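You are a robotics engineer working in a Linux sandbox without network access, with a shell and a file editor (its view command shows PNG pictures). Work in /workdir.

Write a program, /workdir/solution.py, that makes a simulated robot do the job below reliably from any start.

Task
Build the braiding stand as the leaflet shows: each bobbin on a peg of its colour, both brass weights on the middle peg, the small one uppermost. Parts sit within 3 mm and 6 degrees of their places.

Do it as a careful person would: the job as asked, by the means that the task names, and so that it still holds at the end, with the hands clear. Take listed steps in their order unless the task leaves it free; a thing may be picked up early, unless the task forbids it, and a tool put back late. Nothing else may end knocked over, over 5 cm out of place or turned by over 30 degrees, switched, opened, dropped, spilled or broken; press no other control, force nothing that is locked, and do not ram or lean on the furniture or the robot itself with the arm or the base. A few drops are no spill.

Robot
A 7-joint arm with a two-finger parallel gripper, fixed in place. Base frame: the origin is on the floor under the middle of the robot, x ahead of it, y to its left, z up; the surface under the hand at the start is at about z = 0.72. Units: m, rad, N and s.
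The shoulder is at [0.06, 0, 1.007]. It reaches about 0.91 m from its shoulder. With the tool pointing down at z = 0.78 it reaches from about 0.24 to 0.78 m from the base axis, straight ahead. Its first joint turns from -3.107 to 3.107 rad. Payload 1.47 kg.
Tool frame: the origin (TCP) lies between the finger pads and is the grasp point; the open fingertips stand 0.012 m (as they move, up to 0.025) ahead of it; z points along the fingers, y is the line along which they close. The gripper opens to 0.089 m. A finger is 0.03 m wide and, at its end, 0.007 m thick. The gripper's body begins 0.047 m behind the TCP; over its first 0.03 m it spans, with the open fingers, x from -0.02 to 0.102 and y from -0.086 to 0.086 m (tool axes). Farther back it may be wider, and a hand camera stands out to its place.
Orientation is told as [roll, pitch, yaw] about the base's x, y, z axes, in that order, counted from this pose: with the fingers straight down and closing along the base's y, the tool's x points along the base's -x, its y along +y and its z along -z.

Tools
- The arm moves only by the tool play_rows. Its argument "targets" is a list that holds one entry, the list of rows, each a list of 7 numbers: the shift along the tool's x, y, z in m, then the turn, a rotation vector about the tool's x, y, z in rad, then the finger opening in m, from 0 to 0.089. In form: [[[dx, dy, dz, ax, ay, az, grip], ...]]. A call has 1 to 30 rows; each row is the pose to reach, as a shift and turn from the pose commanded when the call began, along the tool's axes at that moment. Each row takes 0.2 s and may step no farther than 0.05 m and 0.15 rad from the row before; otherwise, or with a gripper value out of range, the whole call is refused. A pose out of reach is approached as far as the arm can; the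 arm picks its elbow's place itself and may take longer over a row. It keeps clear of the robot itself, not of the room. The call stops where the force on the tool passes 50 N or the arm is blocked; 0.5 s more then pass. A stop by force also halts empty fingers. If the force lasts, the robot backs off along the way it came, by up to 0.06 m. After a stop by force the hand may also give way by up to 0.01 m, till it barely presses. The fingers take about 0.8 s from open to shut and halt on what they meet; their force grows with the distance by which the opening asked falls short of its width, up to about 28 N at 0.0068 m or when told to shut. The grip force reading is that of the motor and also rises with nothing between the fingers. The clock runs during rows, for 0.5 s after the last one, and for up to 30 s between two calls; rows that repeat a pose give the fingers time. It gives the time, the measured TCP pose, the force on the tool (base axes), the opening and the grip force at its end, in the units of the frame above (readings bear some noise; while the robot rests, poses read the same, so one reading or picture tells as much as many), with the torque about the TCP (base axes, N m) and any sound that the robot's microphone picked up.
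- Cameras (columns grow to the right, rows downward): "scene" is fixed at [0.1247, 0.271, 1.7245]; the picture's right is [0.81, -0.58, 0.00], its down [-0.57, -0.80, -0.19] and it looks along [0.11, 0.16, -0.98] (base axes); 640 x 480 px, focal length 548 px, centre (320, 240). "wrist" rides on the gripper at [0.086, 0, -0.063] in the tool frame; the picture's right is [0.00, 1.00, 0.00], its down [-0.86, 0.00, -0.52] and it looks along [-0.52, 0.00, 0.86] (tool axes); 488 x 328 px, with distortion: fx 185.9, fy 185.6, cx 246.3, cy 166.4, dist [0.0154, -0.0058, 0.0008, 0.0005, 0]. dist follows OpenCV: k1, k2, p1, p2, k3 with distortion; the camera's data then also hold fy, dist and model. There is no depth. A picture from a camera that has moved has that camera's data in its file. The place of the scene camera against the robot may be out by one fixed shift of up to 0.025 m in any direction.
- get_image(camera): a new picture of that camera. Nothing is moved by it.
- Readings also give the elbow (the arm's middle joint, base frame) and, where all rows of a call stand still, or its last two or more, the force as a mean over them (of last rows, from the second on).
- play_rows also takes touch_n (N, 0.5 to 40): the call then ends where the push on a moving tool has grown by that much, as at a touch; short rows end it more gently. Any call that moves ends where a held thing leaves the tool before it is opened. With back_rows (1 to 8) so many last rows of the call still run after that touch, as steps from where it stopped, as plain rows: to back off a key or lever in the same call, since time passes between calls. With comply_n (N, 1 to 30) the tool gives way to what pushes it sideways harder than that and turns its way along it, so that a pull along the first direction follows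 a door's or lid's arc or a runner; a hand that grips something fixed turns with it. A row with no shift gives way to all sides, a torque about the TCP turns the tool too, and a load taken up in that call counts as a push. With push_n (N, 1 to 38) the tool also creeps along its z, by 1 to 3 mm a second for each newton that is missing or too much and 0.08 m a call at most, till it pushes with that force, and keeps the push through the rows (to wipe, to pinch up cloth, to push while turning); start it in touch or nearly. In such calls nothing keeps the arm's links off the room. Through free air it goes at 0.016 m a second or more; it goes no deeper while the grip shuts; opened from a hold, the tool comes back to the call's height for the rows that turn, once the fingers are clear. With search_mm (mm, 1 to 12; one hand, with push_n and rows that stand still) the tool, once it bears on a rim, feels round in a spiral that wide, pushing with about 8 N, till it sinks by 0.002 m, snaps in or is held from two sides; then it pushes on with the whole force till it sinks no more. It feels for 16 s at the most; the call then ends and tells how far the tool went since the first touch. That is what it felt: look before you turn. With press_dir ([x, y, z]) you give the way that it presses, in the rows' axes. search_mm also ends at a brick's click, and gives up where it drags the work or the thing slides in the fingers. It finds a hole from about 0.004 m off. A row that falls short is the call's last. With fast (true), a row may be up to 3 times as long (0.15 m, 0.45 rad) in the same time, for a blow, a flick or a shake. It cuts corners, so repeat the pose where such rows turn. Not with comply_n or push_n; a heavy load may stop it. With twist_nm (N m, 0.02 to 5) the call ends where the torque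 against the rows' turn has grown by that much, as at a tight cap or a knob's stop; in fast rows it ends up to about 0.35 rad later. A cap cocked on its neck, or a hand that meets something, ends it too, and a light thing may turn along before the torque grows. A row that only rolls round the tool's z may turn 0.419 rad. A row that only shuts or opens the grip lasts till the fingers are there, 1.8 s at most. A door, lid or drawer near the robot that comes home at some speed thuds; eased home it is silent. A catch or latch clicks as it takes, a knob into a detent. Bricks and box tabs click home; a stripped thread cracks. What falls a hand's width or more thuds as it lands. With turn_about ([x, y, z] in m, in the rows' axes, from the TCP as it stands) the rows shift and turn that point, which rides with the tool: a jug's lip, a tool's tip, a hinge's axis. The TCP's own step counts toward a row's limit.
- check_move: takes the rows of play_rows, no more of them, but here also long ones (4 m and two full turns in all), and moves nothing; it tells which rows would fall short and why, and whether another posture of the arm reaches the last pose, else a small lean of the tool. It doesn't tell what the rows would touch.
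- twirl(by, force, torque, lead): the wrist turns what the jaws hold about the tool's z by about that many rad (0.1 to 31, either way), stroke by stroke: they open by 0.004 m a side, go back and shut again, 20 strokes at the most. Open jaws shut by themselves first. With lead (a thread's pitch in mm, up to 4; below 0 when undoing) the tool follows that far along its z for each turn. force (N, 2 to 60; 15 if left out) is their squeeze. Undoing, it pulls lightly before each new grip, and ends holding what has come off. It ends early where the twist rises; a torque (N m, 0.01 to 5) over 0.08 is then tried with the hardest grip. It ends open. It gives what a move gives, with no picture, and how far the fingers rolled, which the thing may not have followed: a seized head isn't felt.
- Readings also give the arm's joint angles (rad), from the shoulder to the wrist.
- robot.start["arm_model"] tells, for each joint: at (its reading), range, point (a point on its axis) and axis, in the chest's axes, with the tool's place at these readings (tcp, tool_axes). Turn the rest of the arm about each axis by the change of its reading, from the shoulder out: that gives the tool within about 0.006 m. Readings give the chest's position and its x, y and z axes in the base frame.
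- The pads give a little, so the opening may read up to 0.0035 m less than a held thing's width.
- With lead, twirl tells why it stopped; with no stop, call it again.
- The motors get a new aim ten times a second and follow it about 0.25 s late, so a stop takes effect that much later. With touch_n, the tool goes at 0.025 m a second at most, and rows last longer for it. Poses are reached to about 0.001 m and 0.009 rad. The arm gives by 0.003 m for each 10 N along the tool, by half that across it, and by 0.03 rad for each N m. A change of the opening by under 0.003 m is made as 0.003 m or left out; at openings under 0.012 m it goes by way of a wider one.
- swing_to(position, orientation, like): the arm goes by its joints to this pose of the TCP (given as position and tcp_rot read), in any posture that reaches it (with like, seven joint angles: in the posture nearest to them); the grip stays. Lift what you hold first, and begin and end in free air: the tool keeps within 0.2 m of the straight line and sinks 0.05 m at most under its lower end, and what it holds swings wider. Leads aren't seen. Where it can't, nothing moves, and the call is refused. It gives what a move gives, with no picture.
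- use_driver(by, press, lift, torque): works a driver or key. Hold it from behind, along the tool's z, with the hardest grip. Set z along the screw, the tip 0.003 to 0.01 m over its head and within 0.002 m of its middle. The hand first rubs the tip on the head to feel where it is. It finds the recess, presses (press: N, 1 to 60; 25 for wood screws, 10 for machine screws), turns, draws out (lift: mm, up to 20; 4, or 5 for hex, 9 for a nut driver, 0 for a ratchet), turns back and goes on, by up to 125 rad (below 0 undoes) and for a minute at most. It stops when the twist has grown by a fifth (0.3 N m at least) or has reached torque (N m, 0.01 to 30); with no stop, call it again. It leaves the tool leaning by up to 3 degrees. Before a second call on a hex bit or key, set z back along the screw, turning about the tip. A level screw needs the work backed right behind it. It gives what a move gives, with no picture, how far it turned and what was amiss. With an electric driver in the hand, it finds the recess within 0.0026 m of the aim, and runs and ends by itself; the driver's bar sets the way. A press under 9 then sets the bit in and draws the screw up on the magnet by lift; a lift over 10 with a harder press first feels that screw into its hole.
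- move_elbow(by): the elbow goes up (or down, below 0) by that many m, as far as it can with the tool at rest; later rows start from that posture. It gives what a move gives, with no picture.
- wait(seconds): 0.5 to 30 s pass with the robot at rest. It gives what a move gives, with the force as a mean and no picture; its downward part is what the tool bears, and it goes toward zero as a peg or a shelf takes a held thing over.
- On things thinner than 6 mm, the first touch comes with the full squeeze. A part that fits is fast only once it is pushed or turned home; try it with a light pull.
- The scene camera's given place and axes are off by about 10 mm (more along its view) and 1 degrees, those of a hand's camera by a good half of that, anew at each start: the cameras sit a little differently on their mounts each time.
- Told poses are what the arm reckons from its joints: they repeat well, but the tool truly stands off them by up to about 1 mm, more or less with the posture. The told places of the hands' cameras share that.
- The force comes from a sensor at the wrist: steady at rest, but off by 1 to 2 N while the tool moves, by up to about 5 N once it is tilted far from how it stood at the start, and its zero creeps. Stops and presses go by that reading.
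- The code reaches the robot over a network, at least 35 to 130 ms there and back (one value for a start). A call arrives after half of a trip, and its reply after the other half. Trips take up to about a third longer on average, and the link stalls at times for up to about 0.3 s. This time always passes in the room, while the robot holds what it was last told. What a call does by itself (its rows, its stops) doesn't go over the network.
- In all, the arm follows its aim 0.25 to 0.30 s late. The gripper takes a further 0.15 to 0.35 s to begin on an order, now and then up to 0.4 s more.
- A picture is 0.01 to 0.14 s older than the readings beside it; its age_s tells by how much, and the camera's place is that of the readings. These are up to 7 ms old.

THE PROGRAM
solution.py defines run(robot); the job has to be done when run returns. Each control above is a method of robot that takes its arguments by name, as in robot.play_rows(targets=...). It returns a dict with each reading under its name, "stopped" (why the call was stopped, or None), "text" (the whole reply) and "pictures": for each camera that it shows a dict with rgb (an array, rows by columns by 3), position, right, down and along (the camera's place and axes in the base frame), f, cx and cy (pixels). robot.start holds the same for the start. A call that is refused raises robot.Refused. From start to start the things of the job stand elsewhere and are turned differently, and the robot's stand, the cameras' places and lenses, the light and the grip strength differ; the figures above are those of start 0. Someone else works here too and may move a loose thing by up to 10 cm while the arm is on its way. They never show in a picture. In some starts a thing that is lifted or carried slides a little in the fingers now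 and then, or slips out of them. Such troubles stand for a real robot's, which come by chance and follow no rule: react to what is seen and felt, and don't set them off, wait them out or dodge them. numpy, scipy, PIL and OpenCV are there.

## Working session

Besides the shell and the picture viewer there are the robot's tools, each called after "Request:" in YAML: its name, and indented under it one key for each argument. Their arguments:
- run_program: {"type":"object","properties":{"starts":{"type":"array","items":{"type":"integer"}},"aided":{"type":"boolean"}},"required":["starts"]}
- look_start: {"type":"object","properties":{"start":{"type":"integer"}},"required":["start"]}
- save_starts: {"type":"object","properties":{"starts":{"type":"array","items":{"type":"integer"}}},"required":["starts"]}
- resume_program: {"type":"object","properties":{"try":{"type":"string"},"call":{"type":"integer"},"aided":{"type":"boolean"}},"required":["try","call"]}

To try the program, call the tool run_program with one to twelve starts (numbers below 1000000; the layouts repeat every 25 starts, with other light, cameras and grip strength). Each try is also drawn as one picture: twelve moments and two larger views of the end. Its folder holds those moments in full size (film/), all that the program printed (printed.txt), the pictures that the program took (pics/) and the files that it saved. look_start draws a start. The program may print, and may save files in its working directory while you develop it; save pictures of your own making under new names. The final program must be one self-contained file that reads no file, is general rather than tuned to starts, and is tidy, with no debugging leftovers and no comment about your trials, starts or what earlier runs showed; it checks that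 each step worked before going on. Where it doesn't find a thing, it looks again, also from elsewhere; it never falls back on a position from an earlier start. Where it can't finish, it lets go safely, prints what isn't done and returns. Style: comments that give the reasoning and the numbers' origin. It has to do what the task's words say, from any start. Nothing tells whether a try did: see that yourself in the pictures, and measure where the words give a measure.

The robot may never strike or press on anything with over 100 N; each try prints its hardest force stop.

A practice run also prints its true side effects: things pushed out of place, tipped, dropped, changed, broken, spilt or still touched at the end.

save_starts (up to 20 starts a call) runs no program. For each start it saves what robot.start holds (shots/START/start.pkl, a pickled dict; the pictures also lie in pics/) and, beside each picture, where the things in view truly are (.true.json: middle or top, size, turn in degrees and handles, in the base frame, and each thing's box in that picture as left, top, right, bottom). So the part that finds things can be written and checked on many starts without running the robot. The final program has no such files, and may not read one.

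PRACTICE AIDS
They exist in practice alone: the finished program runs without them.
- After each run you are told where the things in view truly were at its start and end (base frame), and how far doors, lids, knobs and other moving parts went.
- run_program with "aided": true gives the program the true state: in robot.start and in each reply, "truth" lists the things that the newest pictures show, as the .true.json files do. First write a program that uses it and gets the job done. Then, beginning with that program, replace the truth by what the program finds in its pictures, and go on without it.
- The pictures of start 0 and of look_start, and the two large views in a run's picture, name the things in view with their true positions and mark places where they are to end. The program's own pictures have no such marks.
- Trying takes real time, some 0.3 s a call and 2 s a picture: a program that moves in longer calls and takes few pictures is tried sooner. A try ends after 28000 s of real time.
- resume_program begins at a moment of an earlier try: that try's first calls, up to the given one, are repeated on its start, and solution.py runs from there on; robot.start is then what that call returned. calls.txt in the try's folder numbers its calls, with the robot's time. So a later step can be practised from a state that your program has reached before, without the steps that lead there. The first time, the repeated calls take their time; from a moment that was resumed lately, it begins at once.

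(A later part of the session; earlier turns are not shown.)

```bash
cd /workdir && cat src/c_view.py src/c2_find.py
```

```text
# ------------------------------------------------------------------ pictures

class View:
    """One wrist picture.  `mount` is the correction to the camera's told place."""

    def __init__(self, picture, tool, opening, mount):
        self.rgb = np.asarray(picture["rgb"], np.float32)
        left, _, right = np.linalg.svd(np.column_stack([picture[k] for k in ("right", "down", "along")]))
        self.told = Pose(picture["position"], left @ right)
        self.focal = np.array([picture["f"], picture.get("fy", picture["f"])])
        self.centre = np.array([picture["cx"], picture["cy"]])
        self.lens = picture.get("dist", np.zeros(5))
        self.tool, self.opening = tool, opening
        # Logarithms, so that differences don't depend on the light.  The table is
        # greenish; wood and brass are warmer, unless a glare has bleached them.
        self.log = np.log(self.rgb + 8)
        self.hue = self.log - self.log.mean(2, keepdims=True)
        glare = np.clip((self.rgb[..., 0] - 215) / 40, 0, 1)
        self.warmth = self.log[..., 0] - self.log[..., 1] + 0.2 * glare
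        self.set_mount(mount)

    def set_mount(self, mount):
        """Also masks the fingers, by a wide margin while the mount is unknown."""
        self.camera = self.told.nudged(mount)
        margin = 0.0015 if mount.any() else 0.008
        mask = np.zeros(self.warmth.shape, np.uint8)
        body = self.project(self.tool.out([0.022 + margin, 0, -0.047 + margin]))[1]  # it may fill the lowest rows
        mask[2:min(int(body), len(mask) - 2), 2:-2] = 1
        tip = tip_ahead(self.opening)
        for side, (near, far) in itertools.product((-1, 1), zip(FINGER, FINGER[1:])):
            corners = [(x, side * (self.opening / 2 + y), tip - back + (margin if back == 0 else 0))
                       for x in (-0.015 - margin, 0.015 + margin)
                       for back, thick in (near, far) for y in (-margin / 2, thick + margin)]
            hull = cv2.convexHull(self.project(self.tool.out(corners)).round().astype(np.int32))
            cv2.fillConvexPoly(mask, hull, 0)
        self.clear = mask.astype(np.float32)

    def project(self, points, camera=None):
        ray = (camera or self.camera).into(points)
        x, y = np.moveaxis(ray[..., :2] / np.maximum(ray[..., 2:], 1e-3), -1, 0)
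        k1, k2, p1, p2, k3 = self.lens
        r2 = np.minimum(x * x + y * y, 4.0)  # the lens model holds only within the picture
        gain = 1 + r2 * (k1 + r2 * (k2 + r2 * k3))
        bent = [x * gain + 2 * p1 * x * y + p2 * (r2 + 2 * x * x),
                y * gain + 2 * p2 * x * y + p1 * (r2 + 2 * y * y)]
        return np.stack(bent, -1) * self.focal + self.centre

    @staticmethod
    def sample(image, pixels, smooth=cv2.INTER_LINEAR):
        grid = pixels.reshape(len(pixels), -1, 2).astype(np.float32)
        values = cv2.remap(image, grid, None, smooth)
        return values.reshape(pixels.shape[:-1] + image.shape[2:])

    def at(self, image, points):
        """The image's values at these points, and whether the points are in sight."""
        pixels = np.clip(self.project(points), -1e4, 1e4)
        return self.sample(image, pixels), self.sample(self.clear, pixels) > 0.99

    def outline(self, thing, others=()):
        """Those points of the thing's outline that nothing hides, and their tangents."""
        points, tangents = thing.shape.outline(thing.pose.into(self.camera.p))
        world = thing.pose.out(points)
        seen = self.at(self.clear, world)[1]
        sight = self.camera.p - world
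        sight /= np.linalg.norm(sight, axis=1, keepdims=True)
        for other in {thing, *others}:
            # Follow the lines of sight through the heights that the other fills.
            low, high = other.bounds()
            ends = np.maximum(([low[2], high[2]] - world[:, 2:]) / np.maximum(sight[:, 2:], 0.1), 0.003)
            first, last = (world + sight * ends[:, [k]] for k in (0, 1))
            near = seen & (np.maximum(first, last) > low).all(1) & (np.minimum(first, last) < high).all(1)
            if near.any():
                gaps = other.distance(np.linspace(first[near], last[near], 24)).min(0)
                seen[near] = gaps > (-0.0007 if other is thing else 0.001)
        return points[seen], tangents[seen]

    def across(self, points, tangents):
        """Pixels of the points, and the outline's unit normals there."""
        pixels = self.project(points)
        along = self.project(points + 1e-4 * tangents) - pixels
        along /= np.linalg.norm(along, axis=-1, keepdims=True) + 1e-12
        return pixels, along[..., ::-1] * [1, -1]

    def edges(self, points, tangents, reach):
        """The strongest change of colour within `reach` pixels across the outline."""
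        pixels, normals = self.across(points, tangents)
        steps = np.arange(-reach - 1.5, reach + 1.51, 0.25)
        line = pixels[:, None] + steps[:, None] * normals[:, None]
        beside = normals[:, None, ::-1] * [1, -1]
        colour = sum(self.sample(self.rgb, line + k * beside, cv2.INTER_CUBIC) for k in (-0.8, 0, 0.8)) / 3
        change = np.linalg.norm(colour[:, 8:] - colour[:, :-8], axis=2)  # over 2 px, the blur's width
        best = change[:, 2:-2].argmax(1) + 2
        before, peak, after = (change[np.arange(len(best)), best + k] for k in (-2, 0, 2))
        offset = steps[best + 4] + 0.25 * (after - before) / np.maximum(2 * peak - before - after, 1e-6)
        found = (peak >= np.maximum(before, after)) & (peak > 10)  # grain stays under 10
        return pixels + offset[:, None] * normals, normals, found


def fit(thing, views, spread, others=(), reaches=(4, 2.5, 1.5, 1.5), mount=None):
    """Move the thing till its outline lies on the pictures' edges.

    `spread` is how far it may lie from where it was (three shifts, three turns,
    in its own axes).  A `mount` that is given is fitted along with it.
    Returns the share of the outline that is borne out.
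    """
    start = replace(thing)
    spread = np.r_[spread, [] if mount is None else [0.01] * 3 + [0.02] * 3] + 1e-7
    step = np.r_[np.zeros(6), [] if mount is None else mount] / spread

    def misses(step, matches):
        step = step * spread
        pose = Pose(*start.nudged(step[:6]))
        return np.concatenate([
            ((view.project(pose.out(points), None if mount is None else view.told.nudged(step[6:]))
              - pixels) * normals).sum(1) for view, points, pixels, normals in matches])

    for reach in reaches:
        matches, total = [], 0
        for view in views:
            points, tangents = view.outline(thing, others)
            if len(points):
                pixels, normals, found = view.edges(thing.pose.out(points), tangents @ thing.pose.R.T, reach)
                matches.append((view, points[found], pixels[found], normals[found]))
                total += len(points)
        if total < 12:
            return 0.0
        for round_ in range(6):  # Gauss-Newton; weights after Cauchy, so that stray edges count little
            miss = misses(step, matches)
            if round_ == 0:
                slope = np.column_stack([(misses(step + 1e-3 * unit, matches) - miss) / 1e-3
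                                         for unit in np.eye(len(step))])
            weighted = slope.T / ((0.2 * reach) ** 2 + miss ** 2)
            step = step - np.linalg.solve(weighted @ slope + np.eye(len(step)), weighted @ miss + step)
        thing.pose = Pose(*start.nudged((step * spread)[:6]))
        if mount is not None:
            mount[:] = (step * spread)[6:]
            for view in views:
                view.set_mount(mount)
    return float((np.abs(misses(step, matches)) < 0.7).sum() / max(total, 40))


def search(thing, views, spread, others=(), count=1500):
    """Move the thing to that pose within `spread` whose outline has most contrast."""
    steps = np.random.default_rng(0).uniform(-1, 1, (count, 6)) * spread
    steps[0] = 0
    (places, axes), score = thing.nudged(steps), np.zeros(count)
    for view in views:
        points, tangents = view.outline(thing, others)
        if len(points):
            pixels, normals = view.across(points @ axes.swapaxes(1, 2) + places[:, None], tangents @ axes.swapaxes(1, 2))
            change = view.sample(view.log, pixels + 1.5 * normals) - view.sample(view.log, pixels - 1.5 * normals)
            score += (np.linalg.norm(change, axis=-1).clip(0, 0.6) * view.sample(view.clear, pixels)).sum(1)
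    thing.pose = Pose(places[score.argmax()], axes[score.argmax()])


# ------------------------------------------------------------ finding things

class Map:
    """A level square, cut into cells, onto which pictures are laid."""

    def __init__(self, centre, half, cell):
        self.cell, self.floor = cell, centre[2]
        steps = np.arange(-half, half + cell / 2, cell)
        self.x, self.y = np.meshgrid(centre[0] + steps, centre[1] + steps)

    def points(self, height):
        return np.dstack([self.x, self.y, np.full_like(self.x, self.floor + height)])

    def value(self, image, points):
        cells = (points[..., :2] - [self.x[0, 0], self.y[0, 0]]) / self.cell
        column, row = np.moveaxis(np.clip(cells.round().astype(int), 0, len(image) - 1), -1, 0)
        return image[row, column]

    def moved(self, image, by):
        """At each cell, the image's value `by` farther on."""
        shift = np.float32([[1, 0, -by[0] / self.cell], [0, 1, -by[1] / self.cell]])
        return cv2.warpAffine(image, shift, image.shape[1::-1], borderMode=cv2.BORDER_REPLICATE)

    def ring_mean(self, image, seen, inner, outer):
        """Mean of what is in sight on a ring round each cell, and the share in sight."""
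        steps = np.arange(-np.ceil(outer / self.cell), np.ceil(outer / self.cell) + 1) * self.cell
        radius = np.hypot(*np.meshgrid(steps, steps))
        kernel = np.float32((radius >= inner) & (radius <= outer))
        total, share = (cv2.filter2D(np.float32(part), -1, kernel / kernel.sum(), borderType=cv2.BORDER_CONSTANT)
                        for part in (image * seen, seen))
        return total / np.maximum(share, 1e-3), share

    def peaks(self, score, least, gap, count):
        """The highest places of the score, at least `gap` apart."""
        score, found = score.copy(), []
        while len(found) < count and score.max() > least:
            best = np.unravel_index(score.argmax(), score.shape)
            found.append(np.array([self.x[best], self.y[best], self.floor]))
            score[np.hypot(self.x - self.x[best], self.y - self.y[best]) < gap] = 0
        return found


def spot_base(view, count=3):
    """Places of a warm square of the base's size, on cooler ground: likeliest first."""
    area = Map(at_height(view.camera.p, TABLE), 0.5, 0.004)
    warmth, seen = view.at(view.warmth, area.points(BASE.height))
    warmth = cv2.GaussianBlur(np.where(seen, warmth.clip(-0.2, 0.3), np.nan), (3, 3), 0)
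    half, yaws, scores = BASE.half[0], np.radians(np.arange(0, 90, 4)), []
    for yaw in yaws:
        sides = []
        for axes in (turn((yaw + k * np.pi / 2) * UP) for k in range(4)):
            steps = [area.moved(warmth, axes @ [half - 0.007, y, 0]) - area.moved(warmth, axes @ [half + 0.009, y, 0])
                     for y in (-0.093, -0.07, 0, 0.07, 0.093)]  # between the coloured discs
            sides.append(np.nan_to_num(steps).clip(0, 0.3).mean(0))
        scores.append(np.mean(sides, 0))
    best = np.argmax(scores, 0)
    return [Thing(BASE, Pose(point, turn(yaws[area.value(best, point)] * UP)))
            for point in area.peaks(np.max(scores, 0), 0.12, 0.03, count)]


def spot_discs(shape, views, area, count):
    """Places where pictures agree on a warm, round face of that size with a dark hole."""
    hole, scores, weights = TOP.bore if shape is TOP else BORE, [], []
    for view in views:
        points = area.points(shape.height)
        warmth, seen = view.at(view.warmth, points)
        light = view.at(view.log[..., 0], points)[0]
        face, share = area.ring_mean(warmth, seen, hole + 0.002, shape.radius - 0.002)
        round_it = area.ring_mean(warmth, seen, shape.radius + 0.002, shape.radius + 0.007)[0]
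        in_hole, hole_share = area.ring_mean(light, seen, 0, 0.6 * hole)
        dark = area.ring_mean(light, seen, hole + 0.002, min(3 * hole, shape.radius))[0] - in_hole
        scores.append(np.sqrt(np.clip((face - round_it) / 0.25, 0, 1) * np.clip(dark / 0.6, 0, 1)))
        # Near, steep views count most.
        steep = (view.camera.p[2] - area.floor) / np.linalg.norm(points - view.camera.p, axis=-1)
        weights.append((np.minimum(share, hole_share) > 0.6) * steep ** 3)
    score = np.sum(np.multiply(scores, weights), 0) / np.maximum(np.sum(weights, 0), 0.3)
    return [Thing(shape, Pose(point)) for point in area.peaks(score, 0.2, 1.5 * shape.radius, count)]


def spot_legs(views, area, count):
    """Places where pictures agree on an upright, warm bar of a leg's width."""
    total, weight = 0, 0
    for view in views:
        side = np.cross(UP, area.points(0) - view.camera.p)
        side *= 1.8 * LEG.radius / (np.linalg.norm(side, axis=-1, keepdims=True) + 1e-9)
        for z in np.linspace(0.03, 0.16, 8):
            (left, _), (middle, seen), (right, _) = (
                view.at(view.warmth, area.points(z) + k * side) for k in (-1, 0, 1))
            total = total + seen * np.clip((middle - (left + right) / 2) / 0.25, 0, 1)
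            weight = weight + seen
    return [Thing(LEG, Pose(point)) for point in area.peaks(total / np.maximum(weight, 16), 0.2, 0.025, count)]


def spot_lying(shape, views, area, count):
    """Places where pictures agree on the pale wood along the upper side of a toppled part."""
    if shape is LEG:  # (paler, darker) points: a leg is paler than what is beside it
        pairs = [((x, 0), (x, y)) for x in (-0.05, -0.017, 0.017, 0.05) for y in (-0.018, 0.018)]
    else:  # and a bobbin's flanges are paler than its thread
        pairs = [((side * 0.0155, y), (side * 0.006, y)) for side in (-1, 1) for y in (-0.006, 0.006)]
    total, weight = 0, 0
    for view in views:
        colour, seen = view.at(view.log, area.points(1.8 * shape.radius))
        total, weight = total + colour * seen[..., None], weight + seen[..., None]
    colour = np.float32(total / np.maximum(weight, 1))
    yaws, scores = np.arange(0, np.pi, 0.1 if shape is LEG else 0.2), []
    for yaw in yaws:
        axes = turn(yaw * UP)[:2, :2]
        steps = [(area.moved(colour, axes @ pale) - area.moved(colour, axes @ dark)).max(-1) for pale, dark in pairs]
        scores.append(np.min(steps, 0) * (weight[..., 0] > 1))
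    best, found = np.argmax(scores, 0), []
    for point in area.peaks(np.max(scores, 0), 0.1, 0.03, count):
        axis = level(yaws[area.value(best, point)])
        middle = Pose(point + shape.radius * UP, np.column_stack([-UP, np.cross(UP, axis), axis]))
        found.append(Thing(shape, middle @ Pose(-shape.half * UP), pivot=shape.half * UP))
    return found


def spot_leaflet(views, base, azimuth):
    """The leaflet by its foot: a line of its width, white behind, beyond the base."""
    ahead, along = np.meshgrid(np.arange(0.11, 0.45, 0.003), np.arange(-0.5, 0.5, 0.003))
    best = (None, 0.25)
    for facing in azimuth + np.radians(np.arange(-45, 46, 2)):
        axes = turn(facing * UP)
        points = Pose(base.pose.p, axes).out(np.dstack([ahead, along, 0 * ahead]))
        total, count = 0, 0
        for view in views:
            light, seen = view.at(view.log[..., 0], points)
            both = seen & np.roll(seen, 2, 1) & np.roll(seen, -2, 1)
            total = total + both * np.clip(np.roll(light, -2, 1) - np.roll(light, 2, 1), 0, 0.7)
            count = count + both
        step = np.float32(total / np.maximum(count, 1))
        score = cv2.blur(step, (1, int(2 * LEAFLET.half[1] / 0.003)))[:, 2:-2]
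        if score.max() > best[1]:
            foot = points[:, 2:-2][np.unravel_index(score.argmax(), score.shape)]
            face = Pose(foot, axes @ turn([0, LEAFLET_LEAN, 0]))
            best = (Thing(LEAFLET, face @ Pose([LEAFLET.half[0] - 0.005, 0, 0])), score.max())
    return best[0]


def colour_at(views, points):
    """The hue at these points, as a unit vector; None if they are out of sight."""
    hues = []
    for view in views:
        if len(points(view)):
            hue, seen = view.at(view.hue, points(view))
            hues.extend(hue[seen])
    if len(hues) < 3:
        return None
    hue = np.median(hues, 0)
    return hue / np.linalg.norm(hue)


def thread_colour(bobbin, views):
    def in_sight(view):
        """Points on the side towards the eye, from which the way to it passes the flanges."""
        eye = bobbin.pose.into(view.camera.p)
        points = np.array([0.015 * level(compass(eye) + a) + z * UP
                           for a in (-0.4, 0, 0.4) for z in np.arange(0.008, 0.03, 0.003)])
        sight = (eye - points) / np.linalg.norm(eye)
        to_rim = ((0.031 if eye[2] > 0.018 else 0.005) - points[:, 2:]) / sight[:, 2:]
        free = np.hypot(*(points + sight * np.abs(to_rim))[:, :2].T) > BOBBIN.radius + 0.002
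        return bobbin.pose.out(points[free])
    return colour_at(views, in_sight)


def is_brass(weight, views):
    """Brass has far more green than blue in it, except where a glare bleaches it."""
    face = weight.pose.out(circle(0.6 * weight.shape.radius, weight.shape.height, 12)[0])
    colours = [np.median(colour[seen], 0) for colour, seen in (view.at(view.log, face) for view in views) if seen.any()]
    return any(green - blue > 0.4 for _, green, blue in colours)


class Clutter:
    """Whatever else covers the table, taken to be as high as a gear or a block."""

    HEIGHT = 0.035

    def __init__(self, views, base, known):
        self.area = Map(base.pose.p, 0.6, 0.003)
        points = self.area.points(0)
        hues, seen = map(np.array, zip(*(view.at(view.hue, points) for view in views)))
        near = np.linalg.norm(points - base.pose.p, axis=-1) < 0.25
        around = hues[seen & near & (base.distance(points) > 0.01)]
        table = np.median(around[around[:, 1] > around[:, 0]], 0)
        # A cell is bare if any picture shows the table's hue there.
        like = (np.linalg.norm(hues - table, axis=-1) < 0.13) & (hues[..., 1] > 0.45 * table[1])
        bare = (seen & like).any(0) | ~seen.any(0)
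        for thing in known:
            bare |= thing.distance(self.area.points(0.01)) < 0.012
        covered = cv2.morphologyEx(np.uint8(~bare), cv2.MORPH_OPEN, np.ones((4, 4), np.uint8))
        self.gap = cv2.distanceTransform(1 - covered, cv2.DIST_L2, 3) * self.area.cell

    def distance(self, points):
        return np.maximum(self.area.value(self.gap, points), points[..., 2] - TABLE - self.HEIGHT)
```

```bash
cd /workdir && cat src/d_arm.py
```

```text
# ------------------------------------------------------------------- the arm

OPEN = 0.089  # widest opening
PAD = 0.015  # half a finger's width
FINGER = [(0, 0.007), (0.035, 0.013), (0.05, 0.025), (0.075, 0.04)]  # behind its tip: how thick
STRAIGHT_DOWN = np.diag([-1.0, 1.0, -1.0])  # tool axes at roll = pitch = yaw = 0
LOOK_DOWN = 0.54  # the tilt at which the camera looks straight down


def tool_axes(heading, tilt):
    """Tool axes with the camera on the side `heading` and the fingers tilted that way."""
    x = np.cos(tilt) * level(heading) + np.sin(tilt) * UP
    z = np.sin(tilt) * level(heading) - np.cos(tilt) * UP
    return np.column_stack([x, np.cross(z, x), z])


def heading_of(axes):
    return compass(axes[:, 1]) + np.pi / 2


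def tip_ahead(opening):
    """How far the fingertips stand ahead of the TCP.

    They ride on links of 0.055 m, which gives the stated 0.012 m when open
    and 0.025 m when nearly shut.
    """
    return np.sqrt(0.055 ** 2 - (opening / 2 - 0.009) ** 2) - 0.030


def hand_balls(opening):
    """Balls (x, y, z, radius; tool axes) that fill the hand, its camera and the wrist."""
    tip, half = tip_ahead(opening), opening / 2
    balls = [(0.086, 0, -0.068, 0.02), (0.07, 0, -0.11, 0.012), (0, 0, -0.067, 0.02),
             (0, 0, -0.19, 0.045), (0, 0, -0.25, 0.06)]
    for side in (-1, 1):
        balls += [(x, side * (half + 0.002 + 0.17 * back), tip - back, 0.005)
                  for x in (-0.01, 0, 0.01) for back in (0.005, 0.017, 0.03)]
        balls += [(0, side * (half + 0.01), tip - 0.05, 0.016),
                  (0, side * max(half + 0.02, 0.04), tip - 0.08, 0.022),
                  (0, side * 0.025, -0.11, 0.04), (0, side * 0.025, -0.15, 0.04)]
    return np.array(balls)


class Arm:
    """Turns poses in the base frame into rows, and keeps the last readings."""

    def __init__(self, robot):
        self.robot = robot
        self.read(robot.start)
        self.aim = self.tool  # the pose last commanded
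        self.grip = OPEN
        self.shoulder = np.add(robot.start["chest position"], robot.start["arm_model"]["point"][1])

    def read(self, reply):
        axes = Rotation.from_euler("xyz", reply["tcp_rot"]).as_matrix() @ STRAIGHT_DOWN
        self.tool = Pose(reply["position"], axes)
        self.force = np.array(reply.get("mean force", reply["wrist_force"]), float)
        self.width = reply["gripper_width"]
        self.joints = np.array(reply["joint angles"])

    def rows(self, poses):
        steps = [self.aim.inverse() @ pose for pose in poses]
        return [[*s.p.tolist(), *Rotation.from_matrix(s.R).as_rotvec().tolist(), self.grip]
                for s in steps]

    def play(self, poses, touch=None):
        """Go through the poses, 30 to a call.

        With `touch` (N) it ends where it meets something, and returns whether
        it did.  Without, any stop is a trouble.
        """
        for first in range(0, len(poses), 30):
            part = poses[first:first + 30]
            reply = self.robot.play_rows(targets=[self.rows(part)], **({"touch_n": touch} if touch else {}))
            self.read(reply)
            stopped, short = reply["stopped"], any(key.startswith("out of reach") for key in reply)
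            if not stopped and not short:
                self.aim = part[-1]
                continue
            # The commanded pose is now the measured one, or its foot on the rows' line.
            way = part[-1].p - self.aim.p
            if stopped and "row's line" in stopped and way @ way > 0:
                self.aim = self.aim.shifted(way * ((self.tool.p - self.aim.p) @ way) / (way @ way))
            else:
                self.aim = self.tool
            if not stopped:
                raise OutOfReach("a pose is out of reach")
            if not touch:
                raise Trouble(stopped.split(";")[0])
            return True
        return False

    @staticmethod
    def line(start, goal, step=0.03):
        """Poses on a straight line, within the 0.05 m and 0.15 rad that a row may take."""
        spin = turn_between(start.R, goal.R)
        count = int(max(np.linalg.norm(goal.p - start.p) / step, np.linalg.norm(spin) / 0.13)) + 1
        return [Pose(start.p + (goal.p - start.p) * k, turn(spin * k) @ start.R)
                for k in np.arange(1, count + 1) / count]

    def shift(self, by, step=0.03, still=0, touch=None):
        """Shift the commanded pose; two or more still rows give a mean force."""
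        goal = self.aim.shifted(by)
        return self.play(self.line(self.aim, goal, step) + [goal] * still, touch)

    def reach(self, goal, still=0):
        """Go straight to goal, making up for how far the tool stands off its aim."""
        self.aim = self.tool
        self.play(self.line(self.aim, goal) + [goal] * still)

    def rise_to(self, z):
        """Straight up, as far as the arm can."""
        with suppress(OutOfReach):
            self.shift(max(0.0, z - self.tool.p[2]) * UP)

        self.grip = float(np.clip(opening, 0.0, OPEN))
        with suppress(OutOfReach):  # the fingers move all the same
            self.play([self.aim])

    def azimuth(self, point):
        return compass(point - self.shoulder)

    def radius(self, point):
        return apart(point, self.shoulder)

    def arc(self, start, goal, bulge=0.0):
        """Poses on an arc round the shoulder, which bulges outwards by that much.

        The last joint's angle is about azimuth less heading and ends at half a
        turn, so the heading is counted from the azimuth and never passes that.
        """
        def polar(pose):
            azimuth = self.azimuth(pose.p)
            twist = wrap(heading_of(pose.R) - azimuth)
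            rest = turn_between(STRAIGHT_DOWN, turn((np.pi - heading_of(pose.R)) * UP) @ pose.R)
            return np.r_[self.radius(pose.p), azimuth, pose.p[2], twist, rest]

        a, b = polar(start), polar(goal)
        if abs(a[3]) > 2 and a[3] * self.joints[6] > 0:
            a[3] -= 2 * np.pi * np.sign(a[3])
        d = b - a
        length = np.linalg.norm([abs(d[0]) + np.pi * abs(bulge), d[1] * (max(a[0], b[0]) + abs(bulge)), d[2]])
        count = int(max(length / 0.03, (abs(d[1] + d[3]) + np.linalg.norm(d[4:])) / 0.12)) + 1
        poses = []
        for share in np.arange(1, count + 1) / count:
            radius, azimuth, z, twist, *rest = a + d * share
            point = self.shoulder + (radius + bulge * np.sin(np.pi * share)) * level(azimuth)
            poses.append(Pose(at_height(point, z), turn((azimuth + twist - np.pi) * UP) @ turn(rest) @ STRAIGHT_DOWN))
        return poses

    def strain(self, tool):
        """A cost that passes 1 as the pose nears the arm's limits.

        By the arm's model, the last axis meets the wrist 0.247 m behind the TCP
        and 0.076 m beside its centre.  Upper arm and forearm are 0.298 m and
        0.351 m long, and the forearm's axis is 0.22 rad steeper than its line.
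        """
        span = tool.p - 0.247 * tool.R[:, 2] - self.shoulder
        length, radius = np.linalg.norm(span), np.hypot(*span[:2])
        stretch = length - 0.076 * np.linalg.norm(np.cross(span / length, tool.R[:, 2]))
        twist = abs(wrap(heading_of(tool.R) - compass(span)))
        # The wrist has to stay bent inwards or sideways: near straight, the arm
        # swings through to a mirrored posture, and the tool leaves its line.
        outwards, sideways, down = tool.R[:, 2] @ turn(compass(span) * UP) * [1, 1, -1]
        tilt = np.arctan2(outwards, down)
        x, z = radius - 0.076 * np.cos(tilt), span[2] - 0.076 * np.sin(tilt)
        cosine = (x * x + z * z + 0.351 ** 2 - 0.298 ** 2) / (2 * 0.351 * np.hypot(x, z))
        bend = np.arctan2(x, -z) - np.arccos(min(cosine, 1)) - 0.22 - tilt + 0.6 * abs(sideways)
        return (max(0, (stretch - 0.60) / 0.035) ** 4
                + max(0, (0.28 - radius) / 0.08) ** 4  # near its column the arm has to dodge itself
                + 0.04 * twist ** 2 + max(0, (twist - 2.2) / 0.3) ** 4
                + np.clip((0.25 - bend) / 0.15, 0, 2) ** 2)

    def mirrored(self):
        """Whether the wrist is bent the wrong way, which soon runs its joints into their ends."""
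        return self.joints[5] < -0.25

    def unwind(self):
        """Rise over everything and swing to a plain posture: elbow up, wrist bent down."""
        azimuth = self.azimuth(self.tool.p)
        point = at_height(self.shoulder + 0.45 * level(azimuth), TABLE + 0.42)
        self.rise_to(TABLE + 0.25)
        with suppress(OutOfReach):
            self.reach(Pose(point, self.tool.R))
        if self.tool.p[2] < TABLE + 0.35:  # the swing may sink by 0.05 m
            raise Trouble("the arm can't rise")
        angles = Rotation.from_matrix(tool_axes(azimuth, LOOK_DOWN) @ STRAIGHT_DOWN.T).as_euler("xyz")
        self.read(self.robot.swing_to(position=point.tolist(), orientation=angles.tolist(),
                                      like=[float(azimuth), -0.5, 0, 2.3, 0, 0.8, 0]))
        self.aim = self.tool
```

```bash
cd /workdir && cat src/e_scene.py
```

```text
# ------------------------------------------------------- the stand and its grips

@dataclass(eq=False)
class Place:
    """Where a part belongs, in the base's frame; its fit begins `lead` higher."""
    shape: Turned
    at: np.ndarray
    lead: float
    colour: np.ndarray = None
    filled: bool = False

    def suits(self, part):
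        """The kit's hues are about 1 rad or more apart; this allows half of that."""
        return self.colour is None or part.colour is None or self.colour @ part.colour > 0.85


def places_in_order():
    face = BASE.height * UP
    return ([Place(LARGE, face, MIDDLE_PEG_HEIGHT),
             Place(SMALL, face + LARGE.height * UP, MIDDLE_PEG_HEIGHT - LARGE.height)]
            + [Place(BOBBIN, face + at, PEG_HEIGHT) for at in PEGS]
            + [Place(LEG, face + at - TENON * UP, TENON) for at in SOCKETS]
            + [Place(TOP, face + (LEG.height - 2 * TENON) * UP, TENON)])


def alike(pose, shape):
    """The poses in which the shape looks the same as in this one."""
    count = 4 if shape in (BASE, TOP) else 36
    return [pose @ Pose(np.zeros(3), turn(2 * np.pi * k / count * UP)) for k in range(count)]


def grip_width(shape):
    """The top is held by its wall; one finger then rests with both edges in its middle hole."""
    if shape is TOP:
        return TOP.radius - np.sqrt(TOP.bore ** 2 - PAD ** 2)
    return 2 * shape.radius


def grips(shape):
    """Ways to hold a standing part: (the tool's pose in the part's frame, a cost)."""
    width = grip_width(shape)
    tip = tip_ahead(width)
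    if shape is TOP:  # midway between two holes, the fingertips 2 mm short of its underside
        return [(Pose([0, side * (TOP.radius - width / 2), 0.002 + tip], tool_axes(0, 0)), 0.0) for side in (-1, 1)]
    found = []
    # About 0.4 rad of tilt lets the camera look down on both part and place;
    # more gives reach, less gives room.
    for tilt in (0.1, 0.25, 0.4, 0.55, 0.7, 0.85, 1.0):
        axes = tool_axes(0, tilt)
        if shape is LEG:  # just under the upper tenon
            point = (LEG.height - TENON - 0.003) * UP
        else:  # as deep as can be: the pads' lowest corner 1.5 mm over the underside
            point = [-0.006 if shape is BOBBIN else -0.010, 0, 0.0015] - axes @ [-PAD, 0, tip]
        found.append((Pose(point, axes), 4 * (tilt - 0.36) ** 2))
    return found


def lying_grips(shape):
    """Ways to hold a toppled part so that a quarter turn of the hand sets it upright.

    One corner of the pads is 1.5 mm over the table when the part lies, and the
    other is 1.5 mm over the part's underside when it stands.
    """
    tip, found = tip_ahead(grip_width(shape)), []
    for tilt in (1.05, 1.15, 1.25, -0.5):  # the last for parts that are far away
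        axes, side = tool_axes(0, tilt), np.sign(tilt)
        along = LEG.height - TENON - 0.015 if shape is LEG else 0.0015 + 2 * PAD * np.sin(abs(tilt))
        corner = [side * (shape.radius - 0.0015), 0, along]
        found.append((Pose(corner - axes @ [side * PAD, 0, tip], axes), abs(tilt - 1.15)))
    return found


def presentations(part, grip):
    """The poses of the part that look like its own and that the grip suits."""
    if not part.lies():
        return alike(part.pose, part.shape)
    middle = Pose(part.middle(), part.pose.R)
    poses = [middle @ Pose(np.zeros(3), np.diag(flip)) @ Pose(-part.shape.half * UP)
             for flip in ((1, 1, 1), (1, -1, -1), (-1, 1, -1), (-1, -1, 1))]
    return [pose for pose in poses if pose.R[2, 0] * grip.R[0, 2] < 0]  # the fingers come from above


def part_balls(shape):
    """Balls (x, y, z, radius; its own axes) that fill a carried part."""
    if shape is TOP:
        return np.column_stack([circle(TOP.radius - 0.009, 0.009, 24)[0], np.full(24, 0.009)])
    if shape is LEG:
        return np.array([(0, 0, z, LEG.radius) for z in np.linspace(LEG.radius, LEG.height - LEG.radius, 12)])
    return np.column_stack([circle(shape.radius - 0.006, 0.006, 8)[0], np.full(8, 0.006)])


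class Scene:
    """What is known to stand on the table."""

    def __init__(self):
        self.base, self.leaflet, self.clutter = None, None, None
        self.places, self.loose = places_in_order(), []
        self.first_views = []  # of the table before anything was touched
        self.vacated = []  # points of the table that parts were taken from

    def seat(self, place):
        return self.base.pose @ Pose(place.at)

    def built(self):
        """The base, its pegs and the parts that are on it."""
        face = self.base.pose @ Pose(BASE.height * UP)
        return ([self.base, Thing(MIDDLE_PEG, face)] + [Thing(PEG, face @ Pose(at)) for at in PEGS]
                + [Thing(place.shape, self.seat(place)) for place in self.places if place.filled])

    def things(self):
        return self.built() + self.loose if self.base else []

    def crowding(self, tools, balls, but=None, margin=0.02):
        """A cost for each tool pose: 1 for each thing that the balls graze, steeply more within."""
        centres = np.array([tool.out(balls[:, :3]) for tool in tools])
        gaps = [(thing.distance(centres) - balls[:, 3]).min(1)
                for thing in self.things() + [self.leaflet] if thing and thing is not but]
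        bulky = balls[:, 3] > 0.01  # the fingertips are meant to come near the table
        gaps.append((centres[..., 2] - balls[:, 3] - TABLE + margin * ~bulky).min(1))
        cost = (np.maximum(0, 1 - np.array(gaps) / margin) ** 2 + np.maximum(0, np.array(gaps) / -0.001)).sum(0)
        if self.clutter:  # known only roughly, so it counts less
            cost += 0.5 * np.maximum(0, 1 - (self.clutter.distance(centres) - balls[:, 3]).min(1) / 0.01) ** 2
        return cost

    def follow_base(self, views, held=None, rough=False):
        """Fit the base anew, as it is loose; returns how well it is borne out."""
        base = replace(self.base)
        spread = np.array([0.003, 0.003, 0, 0, 0, 0.02]) * (4 if rough else 1)
        share = fit(base, views, spread, self.things()[1:] + [held] * bool(held), (7, 5) * rough + (4, 2.5, 1.5, 1.5))
        if share > 0.45:
            self.base.pose = base.pose
        return share

    def follow_legs(self, view, held):
        """Shift the stand's pose to where the legs' upper ends are seen."""
        things, shifts = self.built(), []
        for leg in (thing for thing in things if thing.shape is LEG):
            end = leg.pose.out(LEG.height * UP)
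            if fit(leg, [view], [0.001, 0.001, 0, 0.005, 0.005, 0], things + [held]) > 0.5:
                shifts.append(leg.pose.out(LEG.height * UP) - end)
        if len(shifts) > 1:
            self.base.pose = self.base.pose.shifted(np.mean(shifts, 0) * [1, 1, 0])

    def sits(self, place, views, seat):
        """Whether the pictures show the part within 2.5 mm of its place."""
        part = Thing(place.shape, seat)
        # Only the top is large enough for its height to be told from one picture.
        spread = [0.002, 0.002, 0.003, 0.02, 0.02, 0.02] if place.shape is TOP else [0.002, 0.002, 0, 0, 0, 0]
        share = fit(part, views, spread, self.built())
        if place.shape is BOBBIN:
            part.colour = thread_colour(part, views)
        return (share > 0.45 and np.linalg.norm(part.pose.p - seat.p) < 0.0025
                and part.pose.lean() < 0.04 and place.suits(part))

    def free(self, shape=None):
        return [place for place in self.places if not place.filled and shape in (None, place.shape)]

    def recount(self, views):
        """A part that slipped over its place may have fallen home."""
        free = self.free()
        for place in free:
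            if place.shape is free[0].shape:
                place.filled = self.sits(place, views, self.seat(place))

    def guesses(self, shape, views):
        """Batches of poses in which the shape may show: as laid out, then as a fall may leave it."""
        def around(height, half, cell):
            return Map(self.base.pose.p + height * UP, half, cell)

        if shape is TOP:  # on its block; leaning on the stand; on the legs' ends
            for height, half in ((0.012, 0.54), (0.04, 0.3), (LEG.height + BASE.height - TENON - 0.005, 0.12)):
                yield spot_discs(TOP, views, around(height, half, 0.004), 3)
        elif shape is LEG:  # 8 mm up in their block; on the table; across a block or the stand
            yield spot_legs(views, around(0.008, 0.48, 0.003), 12)
            for height in (0, BASE.height, BASE.height + BOBBIN.height):
                yield spot_lying(LEG, views, around(height, 0.48, 0.003), 5)
        else:  # on the table or on the base
            for height, half, count in ((0, 0.54, 40), (BASE.height, 0.11, 14)):
                yield spot_discs(shape, views, around(height, half, 0.0015), count)
                if shape is BOBBIN:
                    yield spot_lying(BOBBIN, views, around(height, half, 0.002), 10)

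    def weigh(self, part, views, others):
        """Fit a guess; returns the share of its outline that is borne out, less any doubts."""
        share = locate(part, views, others, rough=True)
        if part.shape in (LARGE, SMALL) and not is_brass(part, views):
            return 0.0
        if part.lies() and share > 0.4 and locate(replace(part), self.first_views, ()) > 0.75 * share:
            return 0.0  # it lay there before anything could fall
        # The kit is laid out round its base; farther off lie other kits.
        return share - 0.5 * max(0.0, apart(part.pose.p, self.base.pose.p) - 0.45)

    def take_stock(self, views):
        """Find the parts that are still needed."""
        self.loose = []
        for shape in (TOP, LEG, BOBBIN, LARGE, SMALL):
            wanted, others, found, best = len(self.free(shape)), self.things(), [], []
            for batch in self.guesses(shape, views) if wanted else ():
                for part in batch:
                    # Pegs don't count here, as a part may have fallen onto a wrong one.
                    if all(other.distance(part.middle()) > 0.003 for other in others if other.shape.name != "peg"):
                        found.append((self.weigh(part, views, others), part))
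                best = distinct(found)[:wanted]
                if not self.first_views or sum(share > 0.55 for share, _ in best) == wanted:
                    break
            # Legs hide each other, so less of them has to show.
            self.loose += [part for share, part in best if share > (0.4 if shape is LEG else 0.5)]
        for part in self.loose:
            if part.shape is BOBBIN:
                part.colour = thread_colour(part, views)
        self.clutter = Clutter(views, self.base, self.things())


def distinct(found):
    """The (share, part) pairs, best first, without those that lie within a better one."""
    kept = []
    for share, part in sorted(found, key=lambda pair: -pair[0]):
        if all(other.distance(part.middle()) > 0.003 and apart(other.middle(), part.middle()) > other.shape.radius
               for _, other in kept):
            kept.append((share, part))
    return kept


def locate(part, views, others, within=0.004, rough=False):
    """Fit a loose part; returns how well it is borne out.

    One picture tells no height, so that is only left free for a rough guess,
    which is fitted to several.
    """
    if part.shape is TOP:  # it may lie aslant, half off its block
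        if rough:
            search(part, views, [0.006, 0.006, 0.012, 0.3, 0.3, 0], others, count=4000)
            search(part, views, [0.003, 0.003, 0.003, 0.06, 0.06, 0], others)
            search(part, views, [0, 0, 0, 0, 0, np.pi / 4], others, count=100)
        spread = [0.005, 0.005, 0.005, 0.1, 0.1, 0.05] if rough else [0.002, 0.002, 0.001, 0.015, 0.015, 0.02]
        return fit(part, views, spread, others, (6, 4, 2.5, 1.5))
    if not part.lies():
        search(part, views, [within, within, 0, 0, 0, 0], others, count=300)
        return fit(part, views, [0.003, 0.003, 0, 0, 0, 0], others, (3, 2, 1.5))
    if part.shape is BOBBIN:
        search(part, views, [0, within, within, 0.2, 0, 0], others)
        return fit(part, views, [0, 0.003, 0.003, 0.1, 0, 0], others, (3, 2, 1.5))
    if rough:  # a leg may rest with one end on something
        search(part, views, [0.012, 0.006, 0.035, 0.08, 0.3, 0], others, count=6000)
    search(part, views, [0.003 * rough, within, 0.02 if rough else within, 0.03, 0.04 * rough, 0], others)
    return fit(part, views, [0.004 * rough, 0.003, 0.004, 0.03, 0.05 * rough, 0], others, (3, 2, 1.5))
```

```bash
cd /workdir && cat src/f_job.py
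```

```text
# ------------------------------------------------------------------- the job

HIGH = 1.03  # a height of the TCP that clears the leaflets and the finished stand
PATIENCE = 6  # troubles in a row, with no part fitted, before it gives up


class Job:
    def __init__(self, robot):
        self.robot, self.arm, self.scene = robot, Arm(robot), Scene()
        self.mount = np.zeros(6)  # the correction to the camera's told place
        self.held = None  # a Thing, with its pose in the tool's frame
        self.source = None  # the same Thing as it was before it was taken

    # ---- moving and looking

    def look(self):
        picture = self.robot.get_image(camera="wrist")["pictures"]["wrist"]
        return View(picture, self.arm.tool, self.arm.width, self.mount)

    def balls(self):
        balls = hand_balls(max(self.arm.width, self.arm.grip))
        if self.held:
            part = part_balls(self.held.shape)
            balls = np.vstack([balls, np.column_stack([self.held.pose.out(part[:, :3]), part[:, 3]])])
        return balls

    def travel(self, goal):
        """Up, across and down, by the lowest way that is clear."""
        arm, balls = self.arm, self.balls()
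        start, least, way = arm.tool, np.inf, None
        for rise, bulge in itertools.product((0, 0.02, 0.05, 0.09, 0.14, 0.2), (0, -0.06, 0.06, -0.12)):
            cost = 4 * rise + 3 * abs(bulge)
            if cost < least:
                z = max(start.p[2], goal.p[2]) + rise
                up, over = (Pose(at_height(pose.p, z), pose.R) for pose in (start, goal))
                across = [up] + arm.arc(up, over, bulge)
                cost += 3 * self.scene.crowding(across, balls, margin=0.025).max() + max(map(arm.strain, across))
            if cost < least:  # a corner's pose comes twice, or the arm would cut it
                least, way = cost, arm.line(start, up) + across + [over] + arm.line(over, goal)
        arm.aim = start
        arm.play(way)

    def go(self, goal):
        """Travel to goal, from a plain posture if the present one doesn't lead there."""
        if self.held or not self.arm.mirrored():
            with suppress(OutOfReach):
                return self.travel(goal)
        self.arm.unwind()
        return self.travel(goal)

    def view_from(self, radius, azimuth):
        self.go(Pose(at_height(self.arm.shoulder + radius * level(azimuth), HIGH), tool_axes(azimuth, LOOK_DOWN)))
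        return self.look()

    def find_base(self):
        """Sweep to both sides till the base shows."""
        scene, known = self.scene, self.scene.base
        ahead = self.arm.azimuth(known.pose.p if known else self.arm.tool.p)
        for radius, aside in itertools.product((0.45, 0.33), (0, 0.5, -0.5, 1.0, -1.0, 1.5, -1.5)):
            view = self.view_from(radius, ahead + aside)
            for base in spot_base(view):
                if known:  # of four turns that look alike, the nearest keeps the colours right
                    base.pose = max(alike(base.pose, BASE), key=lambda pose: pose.R[:, 0] @ known.pose.R[:, 0])
                scene.base = base
                # While the camera's place is uncertain, the base's height is left free.
                if fit(replace(base), [view], [0.01, 0.01, 0.01, 0, 0, 0.1], scene.built()[1:], (5, 3, 2)) > 0.55:
                    return
            scene.base = known
        raise Trouble("the base is not in sight")

    def survey(self):
        """Look over the table.  The first time, the base also calibrates the camera."""
        arm, scene = self.arm, self.scene
        arm.grip = OPEN
        calibrated = self.mount.any()
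        if not calibrated:
            self.find_base()
        azimuth = arm.azimuth(scene.base.pose.p)
        views = [self.view_from(radius, azimuth + aside) for radius, aside in
                 ((0.45, -0.6), (0.45, 0), (0.45, 0.6), (0.58, 0.45), (0.58, 0), (0.58, -0.45))]
        # Turning and tilting the hand tells the camera's shift from the base's place.
        for twist, tilt in ((-1.6, 0.44), (0, 0), (1.6, 0.44)):
            point = scene.base.pose.p - 0.03 * level(azimuth + twist)
            self.go(Pose(at_height(point, 0.99), tool_axes(azimuth + twist, tilt)))
            views.append(self.look())
        if not calibrated:
            self.calibrate(views)
        else:
            scene.recount(views)
            if scene.follow_base(views) < 0.5:
                self.find_base()
                scene.follow_base(views, rough=True)
                scene.recount(views)
        scene.leaflet = spot_leaflet(views, scene.base, azimuth) or scene.leaflet
        scene.take_stock(views)
        # Where parts are missing, look from nearer in and from farther round.
        for radius, asides in ((0.32, (0.8, 0, -0.8)), (0.55, (-1.0, -0.2, 0.2, 1.0))):
            if len(scene.loose) < len(scene.free()):
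                views += [self.view_from(radius, azimuth + aside) for aside in asides]
                scene.take_stock(views)
        scene.first_views = scene.first_views or views

    def calibrate(self, views):
        """Fit the camera's mount along with the base, and read the discs' colours."""
        scene, reaches = self.scene, (9, 7, 5, 3, 2, 1.5, 1.5)
        if fit(scene.base, views, [0.02, 0.02, 0, 0, 0, 0.1], scene.built(), reaches, self.mount) < 0.6:
            self.mount[:] = 0
            raise Trouble("the base's pattern doesn't match")
        for place in scene.free(BOBBIN):
            ring = scene.base.pose.out(circle(0.7 * DISC_RADIUS, BASE.height, 12, place.at)[0])
            place.colour = colour_at(views, lambda view: ring)

    # ---- choosing

    def cheapest(self, tools, opening, but=None):
        """The cost of the best of these tool poses, and its index."""
        costs = self.scene.crowding(tools, hand_balls(opening), but) + [self.arm.strain(tool) for tool in tools]
        return costs.min(), costs.argmin()

    def way_in(self, seats, shape, grip, but=None):
        """The cost and the tool pose of the best way to bring a part, held like that, to one of the seats."""
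        tools = [pose @ grip for seat in seats for pose in alike(seat, shape)]
        cost, best = self.cheapest(tools, grip_width(shape) + 0.012, but)
        return cost, tools[best]

    def place_for(self, part):
        free = [place for place in self.scene.free(part.shape) if place.suits(part)]
        if not free:
            raise Trouble(f"no free place suits this {part.shape.name}")
        # The farthest first: it then doesn't stand in the way of the next.
        return max(free, key=lambda place: apart(self.scene.seat(place).p, part.pose.p))

    def next_part(self):
        shape, base = self.scene.free()[0].shape, self.scene.base
        parts = [part for part in self.scene.loose if part.shape is shape]
        if not parts:
            raise Trouble(f"no {shape.name} is in sight")
        # What has fallen may be in the way of the rest.
        parts = [part for part in parts if part.lies() or base.distance(part.pose.p) < 0.005] or parts
        if shape is LEG:  # the nearest has a free way to the base
            return min(parts, key=lambda part: apart(part.pose.p, base.pose.p))
        # The farthest needs the most tilt, for which the base has room while it is empty.
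        return max(parts, key=lambda part: self.arm.radius(part.pose.p))

    # ---- picking up

    def pick(self, part, seats):
        """Take the part with a grip that also has room at one of the seats."""
        arm, scene, shape = self.arm, self.scene, part.shape
        opening = grip_width(shape) + 0.018
        choices = []
        for grip, cost in lying_grips(shape) if part.lies() else grips(shape):
            poses = presentations(part, grip)
            here, best = self.cheapest([pose @ grip for pose in poses], opening, part)
            choices.append((cost + here + self.way_in(seats, shape, grip, part)[0], poses[best], grip))
        _, part.pose, grip = min(choices, key=lambda choice: choice[0])
        arm.grip = opening
        self.go((part.pose @ grip).shifted(0.055 * UP))
        # Look from above, and again with the part between the fingers.
        view = self.follow(part, 0.006)
        if shape is BOBBIN:
            part.colour = thread_colour(part, [view])
        tool = part.pose @ grip
        arm.reach(Pose(at_height(tool.p, arm.tool.p[2] - 0.005), tool.R))
        if arm.shift((tool.p[2] - arm.tool.p[2]) * UP, step=0.01, touch=6):
            raise Trouble(f"the fingers met something beside the {shape.name}")
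        if not part.lies():  # seen end on, a lying part tells little
            self.follow(part, 0.003)
        if np.linalg.norm((part.pose @ grip).p - arm.tool.p) > 0.0015:
            arm.reach(part.pose @ grip)
        # Closing centres the part between the pads and squares it to them.
        seen = arm.tool.inverse() @ part.pose
        axis = seen.R[:, 2]
        hold = Pose([seen.p[0], grip.inverse().p[1], seen.p[2]], turn(np.cross(axis, axis * [1, 0, 1])) @ seen.R)
        arm.set_grip(0)
        if abs(arm.width - grip_width(shape)) > 0.004:
            raise Trouble(f"the fingers didn't close on the {shape.name}")
        scene.loose.remove(part)
        if shape is not TOP and part.middle()[2] < TABLE + 0.022:
            scene.vacated.append(at_height(part.middle(), TABLE))
        self.held, self.source = Thing(shape, hold, pivot=hold.into([0, 0, 0.01])), part
        arm.shift(0.045 * UP, step=0.012)

    def follow(self, part, within):
        """Fit a loose part anew, in case it has been moved."""
        view = self.look()
        if locate(part, [view], self.scene.things(), within) < 0.4:
            raise Trouble(f"the {part.shape.name} is not where it was")
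        return view

    # ---- putting in place

    def in_hand(self):
        return self.arm.tool @ self.held.pose

    def check_hold(self):
        if abs(self.arm.width - grip_width(self.held.shape)) > 0.005:
            raise Trouble(f"the {self.held.shape.name} has left the pads")

    def measure_held(self, view):
        """Fit the held part as it should be, as if it had slid, and as if it had also swung."""
        self.check_hold()
        shape, fits = self.held.shape, []
        spin = 0.02 * (shape is TOP)
        for doubt, slide, swing in ((0, 0, 0), (0.08, 0.012, 0), (0.2, 0.012, 0.2)):
            part = replace(self.held, pose=self.in_hand())
            if slide:  # the pads leave it free along x and z, and to turn about y
                search(part, [view], [0.002 + 0.015 * swing, 0, slide, 0, swing, 3 * spin], count=4000)
            # A small part's tilt is known better from its grasp than a picture tells it.
            tilt = 0.015 if swing or shape in (LEG, TOP) else 0
            share = fit(part, [view], [0.002, 0.001, 0.002 if slide else 0.0005, tilt / 3, tilt, spin])
            fits.append((share - doubt, part))
        share, part = max(fits, key=lambda pair: pair[0])
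        if share < 0.35:
            raise Trouble(f"the {shape.name} has shifted in the fingers")
        self.held.pose = self.arm.tool.inverse() @ part.pose
        return part

    def measure(self):
        """Fit base and held part in one picture, so that the camera's errors cancel."""
        view = self.look()
        part = self.measure_held(view)
        if self.scene.follow_base([view], part) < 0.45:
            raise Trouble("the base is not where it was")
        if part.shape is TOP:
            self.scene.follow_legs(view, part)

    def nearest(self, seat):
        """The seat's pose that the held part reaches with the least turning."""
        now = self.in_hand()
        if self.held.shape is TOP:
            return max(alike(seat, TOP), key=lambda pose: pose.R[:, 0] @ now.R[:, 0])
        return Pose(seat.p, turn(np.cross(now.R[:, 2], seat.R[:, 2])) @ now.R)

    def line_up(self, place):
        """Bring the held part 5 mm over its fit; returns its pose when home."""
        for _ in range(4):
            if place.shape is TOP:  # over its place, it hides the stand
                self.measure_held(self.look())
            else:
                self.measure()
            seat = self.nearest(self.scene.seat(place))
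            hover = seat.shifted((place.lead + 0.005) * UP)
            near = np.linalg.norm(hover.p - self.in_hand().p) < 0.003
            self.arm.reach(hover @ self.held.pose.inverse(), still=2)
            if near:
                break
        return seat

    def put(self, place):
        arm, scene = self.arm, self.scene
        tool = self.way_in([scene.seat(place)], place.shape, self.held.pose.inverse())[1]
        tool = tool.shifted((place.lead + 0.025) * UP)
        if place.shape is TOP:  # first look at the legs, past the top's rim
            self.go(tool.shifted(0.02 * UP + 0.13 * np.sign(self.held.pose.p[1]) * tool.R[:, 1]))
            self.measure()
        self.go(tool)
        # A chamfer catches within 1.5 mm, so tries 2 mm apart leave no gap.
        for aside in [np.zeros(3)] * 2 + [0.002 * level(k * np.pi / 3) for k in range(6)]:
            seat = self.line_up(place)
            if self.press_home(seat.shifted(aside), place.lead):
                break
            # It stands on the rim, which tells how far it has slid in the fingers.
            slid = self.in_hand().p[2] - seat.p[2] - place.lead
            if 0.0015 < abs(slid) < 0.015:
                self.held.pose = arm.tool.inverse() @ self.in_hand().shifted(-slid * UP)
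            arm.shift((seat.p[2] + place.lead + 0.005 - self.in_hand().p[2]) * UP, step=0.005, still=1)
        else:
            raise Trouble(f"the {place.shape.name} doesn't go into its fit")
        self.release()
        view = self.look()
        if place.shape is not TOP:  # pressing may have nudged the base
            scene.follow_base([view], Thing(place.shape, seat))
            seat = scene.seat(place)
        if not scene.sits(place, [view], seat):
            raise Trouble(f"the {place.shape.name} doesn't sit in its place")
        place.filled = True

    def press_home(self, seat, lead):
        """Lower the part into its fit.  A chamfer pushes it towards the middle: follow that push."""
        arm = self.arm
        error = (seat.p - self.in_hand().p) * [1, 1, 0]
        if np.linalg.norm(error) > 0.0007:  # a row lands up to 1 mm off
            arm.shift(error, still=2)
        rest, was_in = arm.force, False
        for _ in range(7):
            # 7 N is well over the sensor's error, and too little to drag the base far.
            arm.shift((seat.p[2] - 0.001 - self.in_hand().p[2]) * UP, step=0.002, touch=7)
            self.check_hold()
            # A part that is well into its fit and still binds slides home once it is let go.
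            left = self.in_hand().p[2] - seat.p[2]
            if left < 0.0015 or was_in:
                return True
            was_in = left < lead - 0.009
            arm.shift(-0.002 * UP, still=3)
            push = arm.force - rest
            aside = np.hypot(*push[:2])
            if aside > max(0.4, 0.15 * push[2]):
                arm.shift(0.0006 * push * [1, 1, 0] / aside + 0.002 * UP, still=1)
            elif push[2] > 1.2:
                break
        return was_in

    def release(self):
        self.held = None
        self.arm.set_grip(max(self.arm.grip, self.arm.width + 0.012))
        with suppress(OutOfReach):
            self.arm.shift(0.05 * UP, step=0.012, still=1)

    def set_down(self, tool):
        """Lower the held part till it touches, about at that tool pose, and let go."""
        self.go(tool.shifted(0.035 * UP))
        self.arm.shift(-0.05 * UP, step=0.003, touch=4)
        self.release()

    # ---- recovering

    def stand_up(self, part):
        """Set a toppled bobbin on its end, on a free spot of the table."""
        scene = self.scene
        others = [thing for thing in scene.things() if thing is not part]
        spots = [Pose(point) for point in scene.vacated + [at_height(part.middle(), TABLE)]
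                 if min(other.distance(point + 0.01 * UP) for other in others) > 0.035]
        if not spots:
            raise Trouble("there is no room to stand the bobbin up")
        self.pick(part, spots)
        tool = self.way_in(spots, BOBBIN, self.held.pose.inverse())[1]
        standing = Thing(BOBBIN, Pose(at_height((tool @ self.held.pose).p, TABLE)), part.colour)
        self.set_down(tool)
        scene.loose.append(standing)

    def put_back(self):
        """Empty the hand: a part that is still held goes back where it came from."""
        arm = self.arm
        if not self.held or arm.width < 0.005:
            return self.release()
        arm.rise_to(arm.tool.p[2] + 0.03)
        tool = self.source.pose @ self.held.pose.inverse()
        if self.held.shape is not LEG or self.source.lies():
            return self.set_down(tool)
        self.go(tool.shifted(0.04 * UP))
        arm.reach(tool.shifted((TENON + 0.005) * UP), still=2)
        self.press_home(self.source.pose, TENON)
        return self.release()

    # ---- the whole

    def build(self):
        scene, troubles, known = self.scene, 0, False
        while scene.free() and troubles < PATIENCE:
            try:
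                if not known:
                    if troubles:
                        self.put_back()
                    self.survey()
                    known = True
                    continue
                part = self.next_part()
                if part.shape is BOBBIN and part.lies():
                    self.stand_up(part)
                else:
                    self.pick(part, [scene.seat(self.place_for(part))])
                    self.put(self.place_for(part))
                    troubles = 0
            except (Trouble, self.robot.Refused) as trouble:
                print(f"Looking again: {trouble}")
                troubles, known = troubles + 1, False

    def withdraw(self):
        """Leave the hand empty and clear of the stand, and say what is left to do."""
        for step in [self.put_back] * bool(self.scene.free()) + [lambda: self.arm.rise_to(HIGH)]:
            with suppress(Trouble, self.robot.Refused):
                step()
        left = Counter(place.shape.name for place in self.scene.free())
        if left:
            print("Not fitted: " + ", ".join(f"{count} x {name}" for name, count in left.items()))
        else:
            print("The stand is built.")


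def run(robot):
    job = Job(robot)
    job.build()
    job.withdraw()
```

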